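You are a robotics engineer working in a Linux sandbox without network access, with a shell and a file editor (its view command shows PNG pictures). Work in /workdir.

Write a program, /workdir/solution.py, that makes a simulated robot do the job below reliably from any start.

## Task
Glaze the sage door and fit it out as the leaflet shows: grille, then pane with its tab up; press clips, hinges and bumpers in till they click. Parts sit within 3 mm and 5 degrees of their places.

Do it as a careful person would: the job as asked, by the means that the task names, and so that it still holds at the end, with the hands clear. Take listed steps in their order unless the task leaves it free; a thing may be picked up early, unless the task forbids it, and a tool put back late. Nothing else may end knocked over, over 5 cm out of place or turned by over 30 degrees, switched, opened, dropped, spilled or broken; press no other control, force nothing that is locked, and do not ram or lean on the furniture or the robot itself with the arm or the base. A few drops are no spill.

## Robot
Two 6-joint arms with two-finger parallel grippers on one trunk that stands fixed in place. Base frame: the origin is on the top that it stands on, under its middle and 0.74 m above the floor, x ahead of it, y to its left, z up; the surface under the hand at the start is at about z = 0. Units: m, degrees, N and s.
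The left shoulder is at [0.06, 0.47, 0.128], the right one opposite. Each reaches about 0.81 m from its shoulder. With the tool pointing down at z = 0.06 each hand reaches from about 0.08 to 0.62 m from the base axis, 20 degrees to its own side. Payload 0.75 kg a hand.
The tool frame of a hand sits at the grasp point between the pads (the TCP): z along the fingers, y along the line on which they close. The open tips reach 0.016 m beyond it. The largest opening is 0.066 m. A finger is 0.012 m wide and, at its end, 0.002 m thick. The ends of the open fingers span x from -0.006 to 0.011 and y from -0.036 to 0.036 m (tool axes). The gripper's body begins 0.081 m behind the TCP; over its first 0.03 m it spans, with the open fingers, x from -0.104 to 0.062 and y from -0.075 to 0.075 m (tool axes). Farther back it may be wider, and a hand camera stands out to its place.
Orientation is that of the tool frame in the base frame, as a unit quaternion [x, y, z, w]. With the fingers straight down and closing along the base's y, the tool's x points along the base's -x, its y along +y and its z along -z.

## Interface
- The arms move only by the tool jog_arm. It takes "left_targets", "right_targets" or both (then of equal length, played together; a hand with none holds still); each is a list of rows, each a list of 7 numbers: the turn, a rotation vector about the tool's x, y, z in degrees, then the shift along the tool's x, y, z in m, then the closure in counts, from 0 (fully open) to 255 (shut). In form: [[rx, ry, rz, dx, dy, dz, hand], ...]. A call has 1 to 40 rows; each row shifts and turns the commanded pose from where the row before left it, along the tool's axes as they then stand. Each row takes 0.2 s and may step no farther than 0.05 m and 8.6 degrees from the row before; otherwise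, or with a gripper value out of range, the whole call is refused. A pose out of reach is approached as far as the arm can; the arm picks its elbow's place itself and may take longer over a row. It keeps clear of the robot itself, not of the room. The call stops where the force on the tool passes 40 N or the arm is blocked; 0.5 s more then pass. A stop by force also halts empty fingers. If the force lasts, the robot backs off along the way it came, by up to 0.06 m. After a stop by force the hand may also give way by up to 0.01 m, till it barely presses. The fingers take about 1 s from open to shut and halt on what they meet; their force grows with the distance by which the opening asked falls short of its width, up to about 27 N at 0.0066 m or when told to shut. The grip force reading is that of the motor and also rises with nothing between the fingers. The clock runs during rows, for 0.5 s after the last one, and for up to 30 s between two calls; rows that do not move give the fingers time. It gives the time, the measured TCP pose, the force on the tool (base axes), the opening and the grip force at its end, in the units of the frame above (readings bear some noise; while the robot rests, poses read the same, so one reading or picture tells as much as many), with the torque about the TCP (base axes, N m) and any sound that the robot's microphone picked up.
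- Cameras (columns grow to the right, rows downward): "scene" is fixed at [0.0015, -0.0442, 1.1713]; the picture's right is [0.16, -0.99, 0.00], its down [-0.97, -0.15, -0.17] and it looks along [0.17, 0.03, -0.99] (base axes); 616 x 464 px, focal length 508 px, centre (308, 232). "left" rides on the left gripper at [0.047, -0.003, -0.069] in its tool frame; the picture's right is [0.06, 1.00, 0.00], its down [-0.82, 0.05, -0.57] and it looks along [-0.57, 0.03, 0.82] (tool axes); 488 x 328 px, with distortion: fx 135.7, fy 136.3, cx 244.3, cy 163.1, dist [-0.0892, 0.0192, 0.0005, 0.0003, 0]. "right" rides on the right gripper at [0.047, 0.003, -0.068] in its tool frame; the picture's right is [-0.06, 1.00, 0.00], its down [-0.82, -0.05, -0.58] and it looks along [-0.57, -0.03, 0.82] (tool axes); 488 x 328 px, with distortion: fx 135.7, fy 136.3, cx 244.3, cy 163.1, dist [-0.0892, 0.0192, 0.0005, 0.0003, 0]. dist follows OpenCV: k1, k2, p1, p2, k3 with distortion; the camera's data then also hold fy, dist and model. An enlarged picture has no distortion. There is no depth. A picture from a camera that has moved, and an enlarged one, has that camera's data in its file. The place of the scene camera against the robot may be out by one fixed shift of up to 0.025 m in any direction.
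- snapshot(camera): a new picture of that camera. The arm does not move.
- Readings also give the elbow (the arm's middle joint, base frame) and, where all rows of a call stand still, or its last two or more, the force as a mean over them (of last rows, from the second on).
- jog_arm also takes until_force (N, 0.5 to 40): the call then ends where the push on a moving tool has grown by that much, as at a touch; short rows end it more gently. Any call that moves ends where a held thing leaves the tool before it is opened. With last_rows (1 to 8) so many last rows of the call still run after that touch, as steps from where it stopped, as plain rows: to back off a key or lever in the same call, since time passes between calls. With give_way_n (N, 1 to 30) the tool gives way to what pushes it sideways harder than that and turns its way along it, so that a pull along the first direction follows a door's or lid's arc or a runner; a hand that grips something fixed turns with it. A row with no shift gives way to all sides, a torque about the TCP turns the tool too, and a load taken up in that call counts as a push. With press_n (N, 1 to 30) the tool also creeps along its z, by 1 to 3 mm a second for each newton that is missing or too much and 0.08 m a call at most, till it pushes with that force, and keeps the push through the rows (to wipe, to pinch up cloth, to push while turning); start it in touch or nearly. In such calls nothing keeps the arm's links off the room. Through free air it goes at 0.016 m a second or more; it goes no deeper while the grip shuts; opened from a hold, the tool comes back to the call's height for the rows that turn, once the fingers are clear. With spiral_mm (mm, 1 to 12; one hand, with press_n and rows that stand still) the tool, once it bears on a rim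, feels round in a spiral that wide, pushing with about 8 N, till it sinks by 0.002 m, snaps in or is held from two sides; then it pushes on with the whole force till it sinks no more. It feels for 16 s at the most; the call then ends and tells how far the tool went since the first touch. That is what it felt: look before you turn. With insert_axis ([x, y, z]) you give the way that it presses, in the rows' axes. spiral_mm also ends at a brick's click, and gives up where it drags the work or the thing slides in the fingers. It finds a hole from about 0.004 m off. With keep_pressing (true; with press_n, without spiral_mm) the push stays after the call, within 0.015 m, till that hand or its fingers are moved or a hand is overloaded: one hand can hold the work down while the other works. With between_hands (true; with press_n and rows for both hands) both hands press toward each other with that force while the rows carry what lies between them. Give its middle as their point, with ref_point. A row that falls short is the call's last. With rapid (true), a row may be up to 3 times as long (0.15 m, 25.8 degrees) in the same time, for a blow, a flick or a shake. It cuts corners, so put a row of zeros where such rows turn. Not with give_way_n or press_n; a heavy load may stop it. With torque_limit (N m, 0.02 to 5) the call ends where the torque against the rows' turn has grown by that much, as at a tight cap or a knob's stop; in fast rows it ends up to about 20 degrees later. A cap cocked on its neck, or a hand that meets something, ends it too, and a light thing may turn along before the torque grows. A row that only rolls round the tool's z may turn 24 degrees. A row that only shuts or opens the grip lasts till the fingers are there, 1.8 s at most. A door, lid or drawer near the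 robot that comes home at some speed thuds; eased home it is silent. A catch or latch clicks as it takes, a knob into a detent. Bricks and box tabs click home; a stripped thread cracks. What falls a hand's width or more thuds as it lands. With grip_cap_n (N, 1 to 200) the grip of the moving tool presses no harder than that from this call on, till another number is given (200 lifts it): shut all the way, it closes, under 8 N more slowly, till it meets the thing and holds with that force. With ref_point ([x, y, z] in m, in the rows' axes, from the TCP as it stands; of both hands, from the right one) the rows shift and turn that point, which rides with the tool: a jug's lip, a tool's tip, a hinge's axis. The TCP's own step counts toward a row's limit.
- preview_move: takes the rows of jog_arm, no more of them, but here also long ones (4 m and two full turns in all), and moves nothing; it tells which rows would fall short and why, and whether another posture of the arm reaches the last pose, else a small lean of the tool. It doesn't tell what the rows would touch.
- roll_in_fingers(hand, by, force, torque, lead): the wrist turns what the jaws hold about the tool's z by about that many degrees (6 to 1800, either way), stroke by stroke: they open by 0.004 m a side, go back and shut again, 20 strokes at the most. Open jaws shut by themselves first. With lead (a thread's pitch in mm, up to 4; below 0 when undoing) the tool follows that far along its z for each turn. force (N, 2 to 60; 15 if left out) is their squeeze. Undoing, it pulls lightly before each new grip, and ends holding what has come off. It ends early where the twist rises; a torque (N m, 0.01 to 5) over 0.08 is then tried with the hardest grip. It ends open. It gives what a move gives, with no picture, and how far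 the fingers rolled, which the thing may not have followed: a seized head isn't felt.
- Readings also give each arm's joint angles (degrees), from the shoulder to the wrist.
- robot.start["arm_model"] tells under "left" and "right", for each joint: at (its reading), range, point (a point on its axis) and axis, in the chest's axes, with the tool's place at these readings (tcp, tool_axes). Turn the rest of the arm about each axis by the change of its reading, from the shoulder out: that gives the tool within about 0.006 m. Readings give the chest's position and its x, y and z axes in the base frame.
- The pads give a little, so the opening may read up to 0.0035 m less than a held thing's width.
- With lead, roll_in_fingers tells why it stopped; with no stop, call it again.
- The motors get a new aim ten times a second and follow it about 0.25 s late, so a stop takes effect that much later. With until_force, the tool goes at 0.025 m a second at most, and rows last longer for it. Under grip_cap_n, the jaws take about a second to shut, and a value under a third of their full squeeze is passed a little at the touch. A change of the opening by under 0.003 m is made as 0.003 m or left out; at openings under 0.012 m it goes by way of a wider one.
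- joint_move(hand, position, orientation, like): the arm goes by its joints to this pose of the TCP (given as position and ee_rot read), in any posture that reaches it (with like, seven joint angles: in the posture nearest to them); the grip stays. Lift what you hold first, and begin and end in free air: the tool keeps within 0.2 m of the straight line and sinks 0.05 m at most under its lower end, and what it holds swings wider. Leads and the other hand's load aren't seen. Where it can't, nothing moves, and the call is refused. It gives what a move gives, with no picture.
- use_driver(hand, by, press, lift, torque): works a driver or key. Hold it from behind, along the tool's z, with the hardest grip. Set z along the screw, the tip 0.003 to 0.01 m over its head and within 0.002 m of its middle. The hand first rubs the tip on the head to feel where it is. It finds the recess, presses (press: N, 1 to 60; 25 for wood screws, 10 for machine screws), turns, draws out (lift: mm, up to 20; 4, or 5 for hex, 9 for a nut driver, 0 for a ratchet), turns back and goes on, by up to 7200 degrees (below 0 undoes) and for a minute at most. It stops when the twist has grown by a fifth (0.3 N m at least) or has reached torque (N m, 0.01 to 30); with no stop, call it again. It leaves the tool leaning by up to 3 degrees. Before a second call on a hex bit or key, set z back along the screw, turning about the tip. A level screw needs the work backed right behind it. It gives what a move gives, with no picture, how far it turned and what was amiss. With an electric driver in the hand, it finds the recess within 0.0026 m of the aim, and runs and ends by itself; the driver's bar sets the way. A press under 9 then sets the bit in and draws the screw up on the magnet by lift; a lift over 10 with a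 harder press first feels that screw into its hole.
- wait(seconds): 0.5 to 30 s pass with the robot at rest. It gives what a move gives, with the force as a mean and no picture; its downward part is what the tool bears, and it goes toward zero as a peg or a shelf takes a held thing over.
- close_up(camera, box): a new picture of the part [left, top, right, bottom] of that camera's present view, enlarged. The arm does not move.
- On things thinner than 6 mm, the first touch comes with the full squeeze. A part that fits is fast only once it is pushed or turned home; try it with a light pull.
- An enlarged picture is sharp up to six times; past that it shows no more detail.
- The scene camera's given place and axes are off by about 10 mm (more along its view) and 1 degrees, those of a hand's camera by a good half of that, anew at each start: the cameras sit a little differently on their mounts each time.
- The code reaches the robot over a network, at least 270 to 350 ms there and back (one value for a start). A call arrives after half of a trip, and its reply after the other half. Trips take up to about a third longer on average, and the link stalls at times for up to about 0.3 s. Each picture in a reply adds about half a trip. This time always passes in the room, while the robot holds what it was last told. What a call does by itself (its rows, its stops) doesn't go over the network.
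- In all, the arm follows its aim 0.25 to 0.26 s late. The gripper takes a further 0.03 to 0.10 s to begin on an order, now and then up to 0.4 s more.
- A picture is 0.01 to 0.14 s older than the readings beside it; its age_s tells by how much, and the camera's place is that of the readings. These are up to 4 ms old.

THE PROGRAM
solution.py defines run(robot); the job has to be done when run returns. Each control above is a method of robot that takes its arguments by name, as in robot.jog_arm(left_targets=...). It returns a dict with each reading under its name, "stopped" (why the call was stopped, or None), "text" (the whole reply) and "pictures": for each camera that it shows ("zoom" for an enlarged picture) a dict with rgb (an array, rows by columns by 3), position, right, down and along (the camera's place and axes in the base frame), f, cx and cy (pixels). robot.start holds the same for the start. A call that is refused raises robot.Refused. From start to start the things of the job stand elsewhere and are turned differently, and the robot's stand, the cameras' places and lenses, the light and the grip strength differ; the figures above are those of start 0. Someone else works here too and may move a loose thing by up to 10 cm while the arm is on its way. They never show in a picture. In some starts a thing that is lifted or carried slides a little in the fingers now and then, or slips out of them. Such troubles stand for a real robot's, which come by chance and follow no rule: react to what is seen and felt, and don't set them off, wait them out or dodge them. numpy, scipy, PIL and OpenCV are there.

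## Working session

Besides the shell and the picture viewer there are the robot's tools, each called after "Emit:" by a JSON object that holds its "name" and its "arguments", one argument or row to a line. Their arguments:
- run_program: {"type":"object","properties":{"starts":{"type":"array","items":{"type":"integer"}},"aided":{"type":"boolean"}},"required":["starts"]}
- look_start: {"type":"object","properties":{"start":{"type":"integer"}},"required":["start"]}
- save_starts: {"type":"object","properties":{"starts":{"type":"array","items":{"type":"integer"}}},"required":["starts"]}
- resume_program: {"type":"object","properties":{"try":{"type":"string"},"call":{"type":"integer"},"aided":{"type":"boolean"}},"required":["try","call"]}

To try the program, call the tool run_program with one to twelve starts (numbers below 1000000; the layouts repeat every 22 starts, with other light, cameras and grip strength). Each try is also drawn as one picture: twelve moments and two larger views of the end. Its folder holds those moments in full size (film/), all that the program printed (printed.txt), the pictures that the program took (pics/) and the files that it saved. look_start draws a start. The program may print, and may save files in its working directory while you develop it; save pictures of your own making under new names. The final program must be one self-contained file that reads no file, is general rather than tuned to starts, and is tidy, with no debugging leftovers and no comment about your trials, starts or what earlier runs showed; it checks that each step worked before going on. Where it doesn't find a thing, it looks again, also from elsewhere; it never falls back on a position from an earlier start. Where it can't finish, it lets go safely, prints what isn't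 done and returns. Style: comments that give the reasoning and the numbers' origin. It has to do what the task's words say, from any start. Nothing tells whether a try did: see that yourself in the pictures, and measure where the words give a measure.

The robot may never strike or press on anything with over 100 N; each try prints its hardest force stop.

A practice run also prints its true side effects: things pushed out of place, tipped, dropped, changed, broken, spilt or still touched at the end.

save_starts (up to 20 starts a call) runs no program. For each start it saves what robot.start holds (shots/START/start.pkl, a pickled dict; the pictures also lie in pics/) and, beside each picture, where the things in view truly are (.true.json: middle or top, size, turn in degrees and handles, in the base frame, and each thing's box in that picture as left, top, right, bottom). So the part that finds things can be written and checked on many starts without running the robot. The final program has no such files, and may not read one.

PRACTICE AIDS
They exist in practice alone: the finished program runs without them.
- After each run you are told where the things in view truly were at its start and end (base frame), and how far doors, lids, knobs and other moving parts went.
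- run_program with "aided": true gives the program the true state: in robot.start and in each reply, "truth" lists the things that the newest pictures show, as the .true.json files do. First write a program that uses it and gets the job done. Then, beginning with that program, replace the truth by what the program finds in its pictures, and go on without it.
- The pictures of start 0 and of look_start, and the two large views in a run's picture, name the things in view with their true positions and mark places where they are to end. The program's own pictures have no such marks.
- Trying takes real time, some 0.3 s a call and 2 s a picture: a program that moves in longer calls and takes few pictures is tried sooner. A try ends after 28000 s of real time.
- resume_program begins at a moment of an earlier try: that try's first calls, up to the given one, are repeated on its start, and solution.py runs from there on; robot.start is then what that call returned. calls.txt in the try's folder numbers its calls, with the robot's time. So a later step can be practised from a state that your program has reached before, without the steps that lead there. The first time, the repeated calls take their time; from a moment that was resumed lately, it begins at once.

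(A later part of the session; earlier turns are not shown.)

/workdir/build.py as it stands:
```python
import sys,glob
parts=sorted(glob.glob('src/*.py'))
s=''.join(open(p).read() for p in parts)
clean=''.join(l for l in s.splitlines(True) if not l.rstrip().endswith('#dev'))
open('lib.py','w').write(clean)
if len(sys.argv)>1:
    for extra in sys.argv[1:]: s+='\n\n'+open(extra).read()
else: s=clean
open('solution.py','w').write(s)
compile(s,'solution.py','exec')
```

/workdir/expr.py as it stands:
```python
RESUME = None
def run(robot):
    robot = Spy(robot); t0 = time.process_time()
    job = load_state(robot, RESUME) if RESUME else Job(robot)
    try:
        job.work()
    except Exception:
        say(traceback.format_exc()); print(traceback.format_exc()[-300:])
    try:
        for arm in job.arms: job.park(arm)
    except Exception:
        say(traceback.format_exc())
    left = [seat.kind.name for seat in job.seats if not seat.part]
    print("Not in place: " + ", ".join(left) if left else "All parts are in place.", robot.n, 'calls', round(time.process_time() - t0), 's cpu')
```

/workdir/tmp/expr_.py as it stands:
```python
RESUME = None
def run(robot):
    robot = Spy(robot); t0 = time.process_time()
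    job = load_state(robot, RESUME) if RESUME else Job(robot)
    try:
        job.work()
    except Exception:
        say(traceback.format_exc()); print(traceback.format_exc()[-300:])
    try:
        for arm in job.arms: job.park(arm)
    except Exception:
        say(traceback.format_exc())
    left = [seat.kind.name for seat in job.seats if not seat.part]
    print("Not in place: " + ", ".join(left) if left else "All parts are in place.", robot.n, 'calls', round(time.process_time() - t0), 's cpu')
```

```bash
cd /workdir; wc -l src/*.py; ls runs | tail -20; cat mk.sh lg.sh
```

```text
  110 src/a_geometry.py
  139 src/b_fit.py
   95 src/c_door.py
   99 src/ca_shapes.py
  160 src/cb_find.py
   55 src/d_room.py
  333 src/e_arm.py
   76 src/f_calibration.py
  124 src/g_cell.py
  121 src/h_parts.py
  131 src/i_stock.py
  136 src/j_plan.py
  195 src/k_hands.py
  128 src/l_job.py
 1902 total
021_start37
021_start38
021_start39
021_start40
021_start41
021_start42
021_start43
022_start22
023_start22
024_start22
025_start22
026_start22
027_start22
028_start22
029_start22
030_start22
031_start47
031_start50
031_start52
031_start58
#!/bin/sh
# mk.sh [state.pkl]: development build, optionally resuming from a saved state
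cd /workdir
if [ -n "$1" ]; then sed "s#^RESUME = None#RESUME = '/workdir/$1'#" expr.py > tmp/expr_.py; else cp expr.py tmp/expr_.py; fi
python3 build.py dev.py tmp/expr_.py
#!/bin/sh
# lg.sh run-prefix [from-call] [to-call]: the log without the chatter
cat /workdir/runs/$1*/log.txt | grep -v "sits?\|    lower\|^door\|^saved\|unturned" | sed 's/  */ /g; s/np.float64//g' | cut -c1-${W:-170}
```

```bash
cd /workdir; cat src/a_geometry.py src/b_fit.py
```

```text
import functools
import itertools

import cv2
import numpy as np

X, Y, Z = np.eye(3)
DOWN = np.diag([-1.0, 1.0, -1.0])      # tool axes with the fingers straight down


class Trouble(Exception):
    """A step did not work; the text says what was seen or felt."""


class OutOfReach(Trouble):
    """A move was not begun, as the arm has no safe way to make it."""


# ---------------------------------------------------------------- geometry
# Poses are 4 x 4 matrices. Lengths are in m; angles are in radians unless named degrees.

def rot(vector):
    return cv2.Rodrigues(np.asarray(vector, float))[0]


def rotvec(R):
    half = np.array([R[2, 1] - R[1, 2], R[0, 2] - R[2, 0], R[1, 0] - R[0, 1]]) / 2
    if np.trace(R) > 2.999:             # OpenCV rounds tiny turns to nothing
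        return half
    return cv2.Rodrigues(np.ascontiguousarray(R))[0].ravel()


def pose(R=np.eye(3), p=(0, 0, 0)):
    T = np.eye(4)
    T[:3, :3], T[:3, 3] = R, p
    return T


def shift(*p):
    return pose(p=np.ravel(p))


def up(height):
    return shift(0, 0, height)


def turn(axis, degrees):
    return pose(rot(np.asarray(axis) * np.radians(degrees)))


def inv(T):
    return pose(T[:3, :3].T, -T[:3, :3].T @ T[:3, 3])


def apply(T, points):
    return np.asarray(points) @ T[:3, :3].T + T[:3, 3]


def stepped(T, x):
    """T shifted by x[:3] and turned by x[3:], both in its own axes."""
    return T @ pose(rot(x[3:]), x[:3])


def step_between(A, B):
    """The x for which stepped(A, x) is B."""
    D = inv(A) @ B
    return np.r_[D[:3, 3], rotvec(D[:3, :3])]


def blend(A, B, share):
    return stepped(A, step_between(A, B) * share)


def norm(v):
    return float(np.linalg.norm(v))


def unit(v):
    return np.asarray(v, float) / max(norm(v), 1e-12)


def cross(a, b):
    return np.array([a[1] * b[2] - a[2] * b[1], a[2] * b[0] - a[0] * b[2], a[0] * b[1] - a[1] * b[0]])


def angle_about(axis, a, b):
    """The turn about axis that takes a toward b."""
    return np.arctan2(axis @ cross(a, b), a @ b - (a @ axis) * (b @ axis))


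def degrees_between(a, b):
    return float(np.degrees(np.arccos(np.clip(unit(a) @ unit(b), -1, 1))))


def heading(v):
    return float(np.degrees(np.arctan2(v[1], v[0])))


def wrapped(a):
    return (a + np.pi) % (2 * np.pi) - np.pi


def spread(mm, degrees):
    """Standard deviations of a pose (3 shifts, 3 turns), from mm and degrees."""
    return np.r_[np.broadcast_to(mm, 3) / 1000.0, np.radians(np.broadcast_to(degrees, 3))]


def quaternion_matrix(q):
    q = unit(q) * (1 if q[3] >= 0 else -1)
    return rot(unit(q[:3]) * 2 * np.arctan2(norm(q[:3]), q[3]))


# ---------------------------------------------------------------- pictures and edge fitting

class View:
    """An enlarged, hence undistorted, picture with the pose of its camera."""

    def __init__(self, picture, camera):
        self.rgb = cv2.GaussianBlur(picture["rgb"].astype(np.float32), (0, 0), 0.6)
        self.f = picture["f"]
        self.centre = np.array([picture["cx"], picture["cy"]]) - 0.5
        self.camera = camera
        self.hidden = np.zeros(self.rgb.shape[:2], np.uint8)    # 1 where the fingers or a load block the view

    def pixels(self, points, T=np.eye(4)):
        """Where points of a thing at pose T show in the picture."""
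        q = apply(inv(self.camera) @ T, points)
        return q[..., :2] / np.maximum(q[..., 2:], 1e-3) * self.f + self.centre

    def on_level(self, pixel, z):
        """The point at height z that a pixel shows."""
        ray = self.camera[:3, :3] @ np.r_[(np.asarray(pixel) - self.centre) / self.f, 1]
        return self.camera[:3, 3] + ray * (z - self.camera[2, 3]) / min(ray[2], -1e-3)

    def sample(self, image, uv):
        uv = np.clip(uv, -9e3, 9e3).astype(np.float32)
        return cv2.remap(image, uv[..., 0], uv[..., 1], cv2.INTER_LINEAR, borderMode=cv2.BORDER_REPLICATE)

    def shows(self, uv, margin=2):
        rows, columns = self.hidden.shape
        inside = (uv > margin).all(-1) & (uv < [columns - 1 - margin, rows - 1 - margin]).all(-1)
        at = np.where(inside[..., None], uv, 0).round().astype(int)
        return inside & (self.hidden[at[..., 1], at[..., 0]] == 0)

    def outline(self, points, T=np.eye(4), grow=0):
        """A mask of the convex outline of some points."""
        mask = np.zeros_like(self.hidden)
        hull = cv2.convexHull(np.clip(self.pixels(points, T), -9e3, 9e3).round().astype(np.int32))
        cv2.fillConvexPoly(mask, hull, 1)
        if grow:
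            cv2.polylines(mask, [hull], True, 1, 2 * grow)
        return mask

    def hide(self, points, T=np.eye(4), grow=3):
        self.hidden |= self.outline(points, T, grow)

    def top_view(self, image, centre, half, cell):
        """The level plane through centre, laid flat with rows along x; and where that is seen."""
        x, y = (np.arange(-h, h + cell / 2, cell) for h in half)
        grid = np.stack(np.meshgrid(x, y, [0.0], indexing="ij"), -1)[:, :, 0] + centre
        uv = self.pixels(grid)
        return self.sample(image, uv), self.shows(uv), grid


def line(a, b, gap=0.003):
    """Points along an edge, each with the edge's direction: rows of 6 numbers."""
    a, b = np.array(a, float), np.array(b, float)
    count = max(2, round(norm(b - a) / gap))
    share = (np.arange(count)[:, None] + 0.5) / count
    return np.hstack([a + share * (b - a), np.tile(unit(b - a), (count, 1))])


def ring(centre, radius, count):
    a = (np.arange(count) + 0.5) * 2 * np.pi / count
    return np.c_[centre + radius * np.c_[np.cos(a), np.sin(a), 0 * a], -np.sin(a), np.cos(a), 0 * a]


def sides(hx, hy, z, centre=(0, 0), gap=0.004):
    """The four edges of a level rectangle, anticlockwise from the one that faces +x."""
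    corners = [(centre[0] + a * hx, centre[1] + b * hy, z) for a, b in ((1, -1), (1, 1), (-1, 1), (-1, -1))]
    return [line(corners[k], corners[(k + 1) % 4], gap) for k in range(4)]


class Fit:
    """A fitted pose, its information matrix, and the share and count of edge points that agree."""

    def __init__(self, T, information=np.zeros((6, 6)), share=0.0, count=0):
        self.T, self.information, self.share, self.count = T, information, share, count


def edges_near(view, image, edges, T, reach, least):
    """Looks across each edge of a model for brightness steps within reach pixels.

    A colour image gives steps of any kind; a one-channel image only rises toward the inside of
    an anticlockwise outline. Returns the points, their pixels and normals, and each step's
    offset and strength."""
    uv = view.pixels(edges[:, :3], T)
    along = view.pixels(edges[:, :3] + 1e-4 * edges[:, 3:], T) - uv
    normal = along[:, ::-1] * [1, -1] / (np.linalg.norm(along, axis=1, keepdims=True) + 1e-12)
    seen = view.shows(uv)
    points, uv, normal = edges[seen, :3], uv[seen], normal[seen]
    if len(points) < 4:
        return None
    offsets = np.arange(-reach - 1, reach + 1.01, 0.5)
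    path = uv[:, None] + offsets[:, None] * normal[:, None]
    profile = view.sample(image, path)
    slope = profile[:, 2:] - profile[:, :-2]
    if image.ndim == 3:
        slope = np.linalg.norm(slope, axis=2)
    a, b, c = slope[:, :-2], slope[:, 1:-1], slope[:, 2:]
    peak = (b > a) & (b >= c) & (b > least) & view.shows(path[:, 2:-2], 1)
    where = offsets[2:-2] + peak * 0.25 * (a - c) / np.minimum(a - 2 * b + c, -1e-6)
    return points, uv, normal, where, np.where(peak, np.minimum(b, 8 * least), 0)


def fit_edges(views, model, T, prior, reaches, feature=None, least=4.0, expected=None):
    """Moves pose T till the edges of model(eye) lie on steps in the views.

    prior holds the standard deviations about the expected pose. The search narrows through
    reaches (pixels); stray steps get little weight (Cauchy), and as neighbouring points share
    their errors, four count as one."""
    expected = T if expected is None else expected
    stiffness = np.diag(1 / prior ** 2)
    images = [feature(view) if feature else view.rgb for view in views]
    for reach in reaches:
        found = [(view, edges_near(view, image, model(apply(inv(T), view.camera[:3, 3])), T, reach, least))
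                 for view, image in zip(views, images)]
        found = [(view, *steps) for view, steps in found if steps]
        if not found:
            return Fit(T)
        for _ in range(3):
            information, pull, agree = np.zeros((6, 6)), np.zeros(6), []
            for view, points, uv, normal, where, strength in found:
                relative = inv(view.camera) @ T
                q = apply(relative, points)
                off = where - ((view.pixels(points, T) - uv) * normal).sum(1)[:, None]
                merit = strength * np.exp(-0.5 * (off / (0.6 * reach)) ** 2)
                hit = merit.max(1) > 0
                off = off[np.arange(len(off)), merit.argmax(1)] * hit
                per_metre = np.c_[normal, -(normal * q[:, :2]).sum(1) / q[:, 2]] * view.f / q[:, 2:]
                per_metre = per_metre @ relative[:3, :3]
                J = np.c_[per_metre, np.cross(points, per_metre)]
                weight = hit / (1 + (off / max(0.3, reach / 4)) ** 2) / max(0.3, reach / 3) ** 2 / 4
                information += J.T @ (J * weight[:, None])
                pull += J.T @ (weight * off)
                agree.append(hit & (abs(off) < max(0.8, reach / 2)))
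            T = stepped(T, np.linalg.solve(information + stiffness, pull - stiffness @ step_between(expected, T)))
    agree = np.concatenate(agree)
    return Fit(T, information, float(agree.mean()), int(agree.sum()))
```

```bash
cd /workdir; cat src/c_door.py src/ca_shapes.py src/cb_find.py
```

```text
# ---------------------------------------------------------------- the door
# Measured in close-ups. Origin: the middle of its upper face; x runs toward the hinge side.

DOOR_TOP = 0.050                        # its upper face over the table
DOOR_HALF = (0.120, 0.165)
DOOR_THICK = 0.020
REBATE_HALF = (0.0728, 0.1178)
REBATE_DEEP = 0.012
WINDOW_HALF = (0.0648, 0.1098)
JIG_HALF = (0.150, 0.197)
JIG_TOP = 0.012
CLIP_HOLES = [(0.0795, 0.0), (0.0, 0.1245), (0.0, -0.1245), (-0.0795, 0.0)]
CUP_HOLES = [(0.0975, 0.100), (0.0975, -0.100)]
BUMPER_HOLES = [(-0.103, 0.148), (-0.103, -0.148)]
DOOR_FACE = np.vstack(
    sides(*DOOR_HALF, 0) + sides(*REBATE_HALF, 0)
    + sides(0.011, 0.025, 0, (-0.100, -0.055))                                   # the blue label
    + [ring((*c, 0), 0.0029, 12) for c in CLIP_HOLES] + [ring((*c, 0), 0.0025, 12) for c in BUMPER_HOLES]
    + [ring((*c, 0), 0.0177, 24) for c in CUP_HOLES]
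    + [ring((0.088, c[1] + side, 0), 0.0042, 12) for c in CUP_HOLES for side in (-0.024, 0.024)])


def door_face(eye):
    return DOOR_FACE


def door_outline(eye):
    """The border of all that is green, which takes in whichever walls face the eye."""
    edges = []
    for k, out in enumerate((X, Y, -X, -Y)):
        far = eye @ out
        edges.append(sides(*DOOR_HALF, -DOOR_THICK if far > DOOR_HALF[k % 2] else 0)[k])
        if far < WINDOW_HALF[k % 2]:
            inner = sides(*WINDOW_HALF, -DOOR_THICK)[k]
        elif (far - REBATE_HALF[k % 2]) * REBATE_DEEP > eye[2] * (REBATE_HALF[0] - WINDOW_HALF[0]):
            inner = sides(*REBATE_HALF, 0)[k]
        else:
            inner = sides(*WINDOW_HALF, -REBATE_DEEP)[k]
        edges.append(inner * [1, 1, 1, -1, -1, -1])
    return np.vstack(edges)


def sage(view):
    """0 to 100: greener than wood (redder) and than the table (bluer)."""
    r, g, b = cv2.split(view.rgb)
    green = np.minimum((g - r) / (g + r + 10) + 0.03, (g - b) / (g + b + 10) - 0.02)
    return cv2.GaussianBlur(np.clip(green * 20, 0, 1) * 100, (0, 0), 1)


def search_frame(view, image, inside, guess, reach, turns, cell=0.004):
    """Slides and turns a flat pattern over a view of the level of pose guess.

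    inside(x, y) is +1 where the image should be 100, -1 where it should be 0, else 0.
    Returns the best pose and its score, which is 1 for a full match."""
    size = 0.252
    flat, seen, grid = view.top_view(image, guess[:3, 3], np.add(reach, [size, size]), cell)
    flat = ((flat / 50 - 1) * seen).astype(np.float32)
    steps = round(size / cell)
    x, y = np.meshgrid(*[np.arange(-steps, steps + 1) * cell] * 2, indexing="ij")
    best = (guess, -1.0)
    for degrees in turns:
        R = turn(Z, degrees + heading(guess[:3, 0]))[:3, :3]
        pattern = inside(R[0, 0] * x + R[1, 0] * y, R[0, 1] * x + R[1, 1] * y).astype(np.float32)
        pattern = np.where(pattern > 0, 0.5 / (pattern > 0).sum(), 0.5 * pattern / (pattern < 0).sum())
        score = cv2.matchTemplate(flat, pattern.astype(np.float32), cv2.TM_CCORR)
        i, j = np.unravel_index(score.argmax(), score.shape)
        if score[i, j] > best[1]:
            best = (pose(R, grid[i + steps, j + steps]), float(score[i, j]))
    return best


def door_pattern(x, y):
    def within(half, more=0.0):
        return (abs(x) < half[0] + more) & (abs(y) < half[1] + more)
    frame = within(DOOR_HALF) & ~within(WINDOW_HALF)
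    return 2.0 * frame - (within(DOOR_HALF, 0.025) & ~within(WINDOW_HALF, -0.025))


def leaflet_pattern(x, y):
    """The foot of the leaflet's face, which is 0.42 m wide, with the table before and beside it."""
    return 2.0 * ((abs(x - 0.015) < 0.015) & (abs(y) < 0.21)) - ((abs(x - 0.007) < 0.023) & (abs(y) < 0.25))


def fit_door(view, guess, rough):
    """The door's pose in a view; rough if the guess may be centimetres and degrees off."""
    fit = fit_edges([view], door_face, guess, spread(1.5, 0.4), (4, 3, 2, 1.5, 1))
    if rough and fit.share < 0.93:
        prior = spread(25, 4)
        for start in (guess, search_frame(view, sage(view), door_pattern, guess, (0.05, 0.05), range(-9, 10, 3))[0]):
            start = fit_edges([view], door_outline, start, prior, (20, 14, 10, 7, 5), sage, 10, guess).T
            other = fit_edges([view], door_face, start, prior, (4, 3, 2, 1.5, 1), expected=guess)
            fit = max(fit, other, key=lambda f: f.share)
    return fit


# ---------------------------------------------------------------- the parts' shapes

def box(x, y, z, rounding=0.0):
    """A box from its ranges in mm: centre, half sizes, False, and its edges.

    An edge point has 10 numbers: its place on the core inside the rounding, its direction,
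    the way out of the solid, and the rounding."""
    ranges = np.array([x, y, z]) / 1000
    centre, half, r = ranges.mean(1), np.ptp(ranges, axis=1) / 2, rounding / 1000
    edges = []
    for along, a, b in ((X, Y, Z), (Y, Z, X), (Z, X, Y)):
        for out in (a + b, a - b, b - a, -a - b):
            ends = [centre + (out + way * along) * (half - r) for way in (-1, 1)]
            if norm(ends[0] - ends[1]) > 0.003:
                points = line(*ends, max(0.002, half.max() / 30))
                edges.append(np.c_[points, np.tile([*unit(out), r], (len(points), 1))])
    return centre, half, False, np.vstack(edges)


def rod(radius, z, rounding=(0.0, 0.0), at=(0, 0)):
    """An upright cylinder, likewise, with the rounding of its lower and upper rim."""
    centre, half = np.r_[at, np.mean(z)] / 1000, np.array([radius, radius, np.ptp(z) / 2]) / 1000
    edges = []
    for way, r in zip((-1, 1), np.array(rounding) / 1000):
        points = ring(centre + way * (half[2] - r) * Z, half[0] - r, int(12 + 2.5 * radius))
        edges.append(np.c_[points, (np.cross(points[:, 3:], Z) + way * Z) / np.sqrt(2), np.full(len(points), r)])
    return centre, half, True, np.vstack(edges)


class Shape:
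    """A part made of boxes and rods, with marks (edge points) on its faces."""

    def __init__(self, *solids, marks=np.zeros((0, 6))):
        self.solids, self.marks = solids, marks
        self.corners = [e[:, :3] + e[:, 6:9] * e[:, 9:] for *_, e in solids]
        self.points = np.vstack(self.corners)

    def edges(self, eye):
        """The edges and outlines that show from eye, a point in the part's frame."""
        found, owners = [self.marks], [np.full(len(self.marks), -1)]
        for k, (centre, half, is_rod, e) in enumerate(self.solids):
            # A rounded edge shows where the line of sight grazes it.
            graze = np.cross(e[:, 3:6], eye - e[:, :3])
            graze /= np.linalg.norm(graze, axis=1, keepdims=True) + 1e-12
            lean = (graze * e[:, 6:9]).sum(1, keepdims=True)
            own = [np.c_[e[:, :3] + e[:, 9:] * np.where(abs(lean) > 0.707, graze * np.sign(lean), e[:, 6:9]), e[:, 3:6]]]
            if is_rod and half[2] > 0.002 and degrees_between(eye - centre, Z) % 170 > 12:
                across = unit(cross(Z, eye - centre)) * half[0]
                own += [line(p - 0.8 * half[2] * Z, p + 0.8 * half[2] * Z, 0.001) for p in (centre - across, centre + across)]
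            found.append(np.vstack(own))
            owners.append(np.full(len(found[-1]), k))
        found, owners = np.vstack(found), np.concatenate(owners)
        ray = eye - found[:, :3] + 1e-9
        hidden = np.zeros(len(found), bool)
        for k, (centre, half, is_rod, e) in enumerate(self.solids):
            own = ((owners == k) | (owners < 0))[:, None]
            p, h = found[:, :3] - centre, np.maximum(half + np.where(own, -0.45 * e[:, 9].max() - 5e-5, 5e-5), 0)
            ends = np.array([-h - p, h - p]) / ray
            near, far = ends.min(0).max(1), ends.max(0).min(1)
            if is_rod:
                a, b = (ray[:, :2] ** 2).sum(1), (p[:, :2] * ray[:, :2]).sum(1)
                root = np.sqrt(np.maximum(b * b - a * ((p[:, :2] ** 2).sum(1) - h[:, 0] ** 2), 0))
                near, far = np.maximum(near, (-b - root) / a), np.minimum(far, (root - b) / a)
            hidden |= far > np.maximum(near, 0)
        return found[~hidden]

    def mask(self, view, T, grow=0):
        return np.max([view.outline(corners, T, grow) for corners in self.corners], axis=0)


# All measured in close-ups from several sides, in mm. The origin of a fitting lies in the face
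# that meets the door, with its stem or cup along -z; that of grille and pane in their upper face.
GRILLE = Shape(*[box((-117, 117), (y - w, y + w), (-8, 0)) for y, w in ((-67.5, 4.5), (0, 7), (67.5, 4.5))],
               *[box((x - w, x + w), (-72, 72), (-8, 0)) for x, w in ((-112.5, 4.5), (-37.7, 7), (37.7, 7), (112.5, 4.5))])
TAB = Shape(box((-18, 18), (-24, 24), (0, 0.2)), box((-18, 18), (-0.8, 0.8), (0, 26)))
PANE = Shape(box((-117, 117), (-72, 72), (-4, 0)), *TAB.solids)
CLIP = Shape(rod(12, (0, 9), (0, 1.1)), rod(2.6, (-8.5, 0), (0.5, 0)))
BUMPER = Shape(rod(6.5, (0, 9), (0, 0.8)), rod(2.2, (-7, 0), (0.8, 0)))
HINGE = Shape(box((-4.5, 64.5), (-8.1, 8.1), (8, 23.6), 1.3), rod(17.5, (-10.7, 0.5)),
              box((-6.5, 6), (-6, 6), (-5, 12.8), 1.2),
              *[box((-18.5, -0.5), (y - 9, y + 9), (0, 1.2), 0.3) for y in (-24, 24)],
              *[rod(3.9, (-10, 0), (1, 0), (-9.5, y)) for y in (-24, 24)],
              marks=np.vstack([ring((x, 0, 0.0241), 0.0039, 14) for x in (0.024, 0.050)]
                              + [ring((-0.0095, y, 0.0018), 0.0036, 12) for y in (-0.024, 0.024)]
                              + [ring((0, 0, 0.0005), 0.0157, 40)]))
# The door's frame as four bars, each with a lip under the rebate: ranges of x, y and z.
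FRAME = [(x, y, z) for (a, b), z in ((REBATE_HALF, (-REBATE_DEEP, 0)), (WINDOW_HALF, (-DOOR_THICK, -REBATE_DEEP)))
         for c, d in [DOOR_HALF]
         for x, y in (((a, c), (-d, d)), ((-c, -a), (-d, d)), ((-c, c), (b, d)), ((-c, c), (-d, -b)))]


def hide_frame(view, door):
    """Masks the door's frame, which may hide what lies lower."""
    for ranges in FRAME:
        corners = apply(door, np.stack(np.meshgrid(*ranges), -1).reshape(-1, 3))
        if apply(inv(view.camera), corners)[:, 2].min() > 0.005:
            view.hidden |= view.outline(corners, grow=2)


# ---------------------------------------------------------------- finding parts
# Colour tests run from 0 to 100. They go by ratios, as light and colour cast vary.

def ramp(value, low, high):
    return np.clip((value - low) / (high - low), 0, 1)


def greyness(view):
    """0 to 1: neither as warm as wood, as cold as the table nor as green as the door."""
    r, g, b = cv2.split(np.log(cv2.GaussianBlur(view.rgb, (0, 0), 0.8) + 10))
    return ramp(abs(r - b - 0.1), 0.33, 0.18) * ramp(g - r, 0.09, 0.04)


def lightness(view):
    light = view.rgb.max(2)
    return light / np.median(light[view.hidden == 0])


def whiteness(view):
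    return 100 * greyness(view) * ramp(lightness(view), 0.7, 1.05)


def blackness(view):
    return 100 * np.maximum(greyness(view) * ramp(lightness(view), 0.75, 0.55), ramp(lightness(view), 0.3, 0.2))


def blueness(view):
    """The pane's tab is a far deeper blue than the table."""
    r, g, b = cv2.split(np.log(view.rgb + 10))
    return 100 * ramp(b - (r + g) / 2, 0.35, 0.6)


def edge_directions(image, blur):
    """Each pixel's edge direction as a vector of twice its angle; 1 long on a clear edge."""
    dx, dy = (cv2.Sobel(np.log(image + 20), cv2.CV_32F, *order) / 8 for order in ((0, 1), (1, 0)))
    doubled = np.dstack([(dx * dx - dy * dy).sum(2), 2 * (dx * dy).sum(2)])
    return cv2.GaussianBlur(doubled / ((dx * dx + dy * dy).sum(2, keepdims=True) + 0.003), (0, 0), blur)


def search(view, kind, spot, reach, attitudes):
    """Slides the part's edges and colour, in each attitude, over the level of spot.
    Returns the best score and pose."""
    eye = view.camera[:3, 3]
    cell = max(kind.radius / (16 if kind.round else 24), 1.2 * norm(eye - spot) / view.f)
    size = int(1.3 * kind.radius / cell) + 2
    half = [round(reach / cell + size) * cell] * 2
    flat, seen, grid = view.top_view(view.rgb, spot, half, cell)
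    tint = view.top_view(kind.tint(view), spot, half, cell)[0] / 100 - 0.5 if kind.round else 0 * seen
    image = (np.dstack([edge_directions(flat, 1.2), tint]) * seen[..., None]).astype(np.float32)

    def cells(points, T):
        rays = apply(T, points) - eye
        return (eye - spot + rays * (spot[2] - eye[2]) / rays[:, 2:])[:, :2] / cell + size
    found = []
    for attitude in attitudes:
        T = shift(spot) @ attitude @ shift(-kind.middle)
        edges = kind.shape.edges(apply(inv(T), eye))
        at = cells(edges[:, :3], T)
        angle = 2 * np.arctan2(*(cells(edges[:, :3] + 1e-4 * edges[:, 3:], T) - at).T[::-1])
        pattern = np.zeros((2 * size + 1, 2 * size + 1, 3), np.float32)
        for corners in kind.shape.corners if kind.round else []:
            cv2.fillConvexPoly(pattern, cv2.convexHull(cells(corners, T)[:, ::-1].round().astype(np.int32)), (0, 0, 0.4))
        i, j = np.clip(at.round().astype(int), 0, 2 * size).T
        pattern[i, j, :2] = -np.c_[np.cos(angle), np.sin(angle)]
        score = cv2.matchTemplate(image, pattern, cv2.TM_CCORR) / norm(pattern)
        i, j = np.unravel_index(score.argmax(), score.shape)
        found.append((float(score[i, j]), shift(grid[i + size, j + size] - spot) @ T))
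    return max(found, key=lambda item: item[0])


def peaks(score, grid, least, apart):
    """The places where a score is highest, best first."""
    found = []
    while score.max() > least:
        found.append(grid[np.unravel_index(score.argmax(), score.shape)])
        score = np.where(np.linalg.norm(grid - found[-1], axis=2) < apart, 0, score)
    return found


def patches(view, kind, centre, half, cell=0.0015):
    """The middles of the patches of this kind's colour and size, on the level of centre."""
    flat, seen, grid = view.top_view(kind.tint(view), centre, (half, half), cell)
    core = kind.core / cell
    x = np.arange(-int(3 * core), int(3 * core) + 1)
    far = np.hypot(*np.meshgrid(x, x)) / core
    inner, outer = far < 1, (far > 2.2) & (far < 3)
    score = cv2.filter2D(flat * seen / 100, -1, inner / inner.sum() - 1.5 * outer / outer.sum())
    return peaks(score, grid, 0.4, 2.2 * kind.core)


def refine(views, kind, T, mm, degrees, expected=None):
    """Fits a part that is within about so many mm and degrees of pose T, and rates it in the last view."""
    view = views[-1]
    per_mm = view.f / norm(view.camera[:3, 3] - T[:3, 3]) / 1000
    first = np.clip(per_mm * np.max(mm), 3, 16)
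    reaches = np.geomspace(first, 1.5, int(np.log(first / 1.5) / 0.35) + 2)
    fit = fit_edges(views, kind.shape.edges, T, spread(mm, degrees), reaches, expected=expected)
    fit.merit = fit.share
    if kind.round and fit.count:
        fit.merit = (fit.share + likeness(view, kind, fit.T, per_mm)) / 2
    return fit


def likeness(view, kind, T, per_mm):
    """Up to 1 if a plain part's outline holds all of its colour, and edges within it show where
    it has them and nowhere else. That tells a clip that stands from one that is upside down."""
    def grown(mask, mm):
        return cv2.dilate(mask.astype(np.uint8), np.ones((2 * round(mm * per_mm) + 1,) * 2)) > 0
    inside, seen = kind.shape.mask(view, T) > 0, view.hidden == 0
    near = grown(inside, 3) & seen
    tint = kind.tint(view)[near] / 100
    filled = np.minimum(tint, inside[near]).sum() / (np.maximum(tint, inside[near]).sum() + 1)
    uv = view.pixels(kind.shape.edges(apply(inv(T), view.camera[:3, 3]))[:, :3], T)
    edges = np.zeros_like(inside)
    edges[tuple(uv[view.shows(uv)].round().astype(int).T[::-1])] = True
    busy = np.hypot(*np.gradient(cv2.GaussianBlur(view.rgb.mean(2), (0, 0), 1))) * per_mm > 8
    stray = (busy & seen & ~grown(edges | ~inside, 1.2)).sum() / ((inside & seen).sum() + 1)
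    missing = (edges & ~grown(busy, 0.6)).sum() / (edges.sum() + 1)
    return filled - min(0.4, 6 * stray) - 0.7 * missing


def improve(views, kind, T, mm, degrees, tries=6):
    """Like refine, but starts afresh from a little aside while the fit is poor, as it may have
    settled on a neighbouring edge or a shadow."""
    best = refine(views, kind, T, mm, degrees)
    for jitter in np.random.default_rng(0).normal(size=(tries, 6)):
        if best.merit > 0.7:
            break
        start = stepped(best.T, 0.6 * jitter * spread(mm, degrees))
        best = max(best, refine(views, kind, start, mm, degrees), key=lambda fit: fit.merit)
    return best


def identify(view, kind, spot, reach, tries=6):
    """The best fit of such a part, however it lies, within reach of spot."""
    def doubt(T):
        return (2 + 8 * norm(T[:2, 2]), 2, 9) if kind.round else kind.lean
    mm = max(4, 100 * kind.radius)
    starts = [search(view, kind, spot, reach, kind.attitudes(*rest))[1] for rest in kind.rests]
    best = max((refine([view], kind, T, mm, doubt(T)) for T in starts), key=lambda fit: fit.merit)
    return max(best, improve([view], kind, best.T, mm, doubt(best.T), tries), key=lambda fit: fit.merit)


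def sightings(view, kind, centre, half, wanted):
    """Fits to whatever looks like this kind of part in a square, at the spots that are wanted."""
    if kind.core:
        spots = [spot for spot in patches(view, kind, centre, half) if wanted(spot)][:10]
    else:
        # Too shiny or too thin for a patch. Each tile is searched as it looks from the camera.
        count = round(half / kind.radius)
        tiles = (np.mgrid[:count, :count, :1].reshape(3, -1).T * 2 + (1 - count, 1 - count, 0)) * half / count
        found = [search(view, kind, centre + tile, half / count, kind.attitudes(*kind.rests[0])) for tile in tiles]
        spots = [apply(T, kind.middle) for score, T in sorted(found, key=lambda item: -item[0]) if score > 2]
        spots = [spot for spot in spots if wanted(spot)][:2]
    fits = [identify(view, kind, spot, 0.3 * kind.radius, 0 if kind.round else 2) for spot in spots]
    for fit in fits:                    # a glimpse at the picture's edge proves less
        fit.merit *= 0.4 + 0.6 * view.shows(view.pixels(kind.shape.points, fit.T)).mean()
    return fits
```

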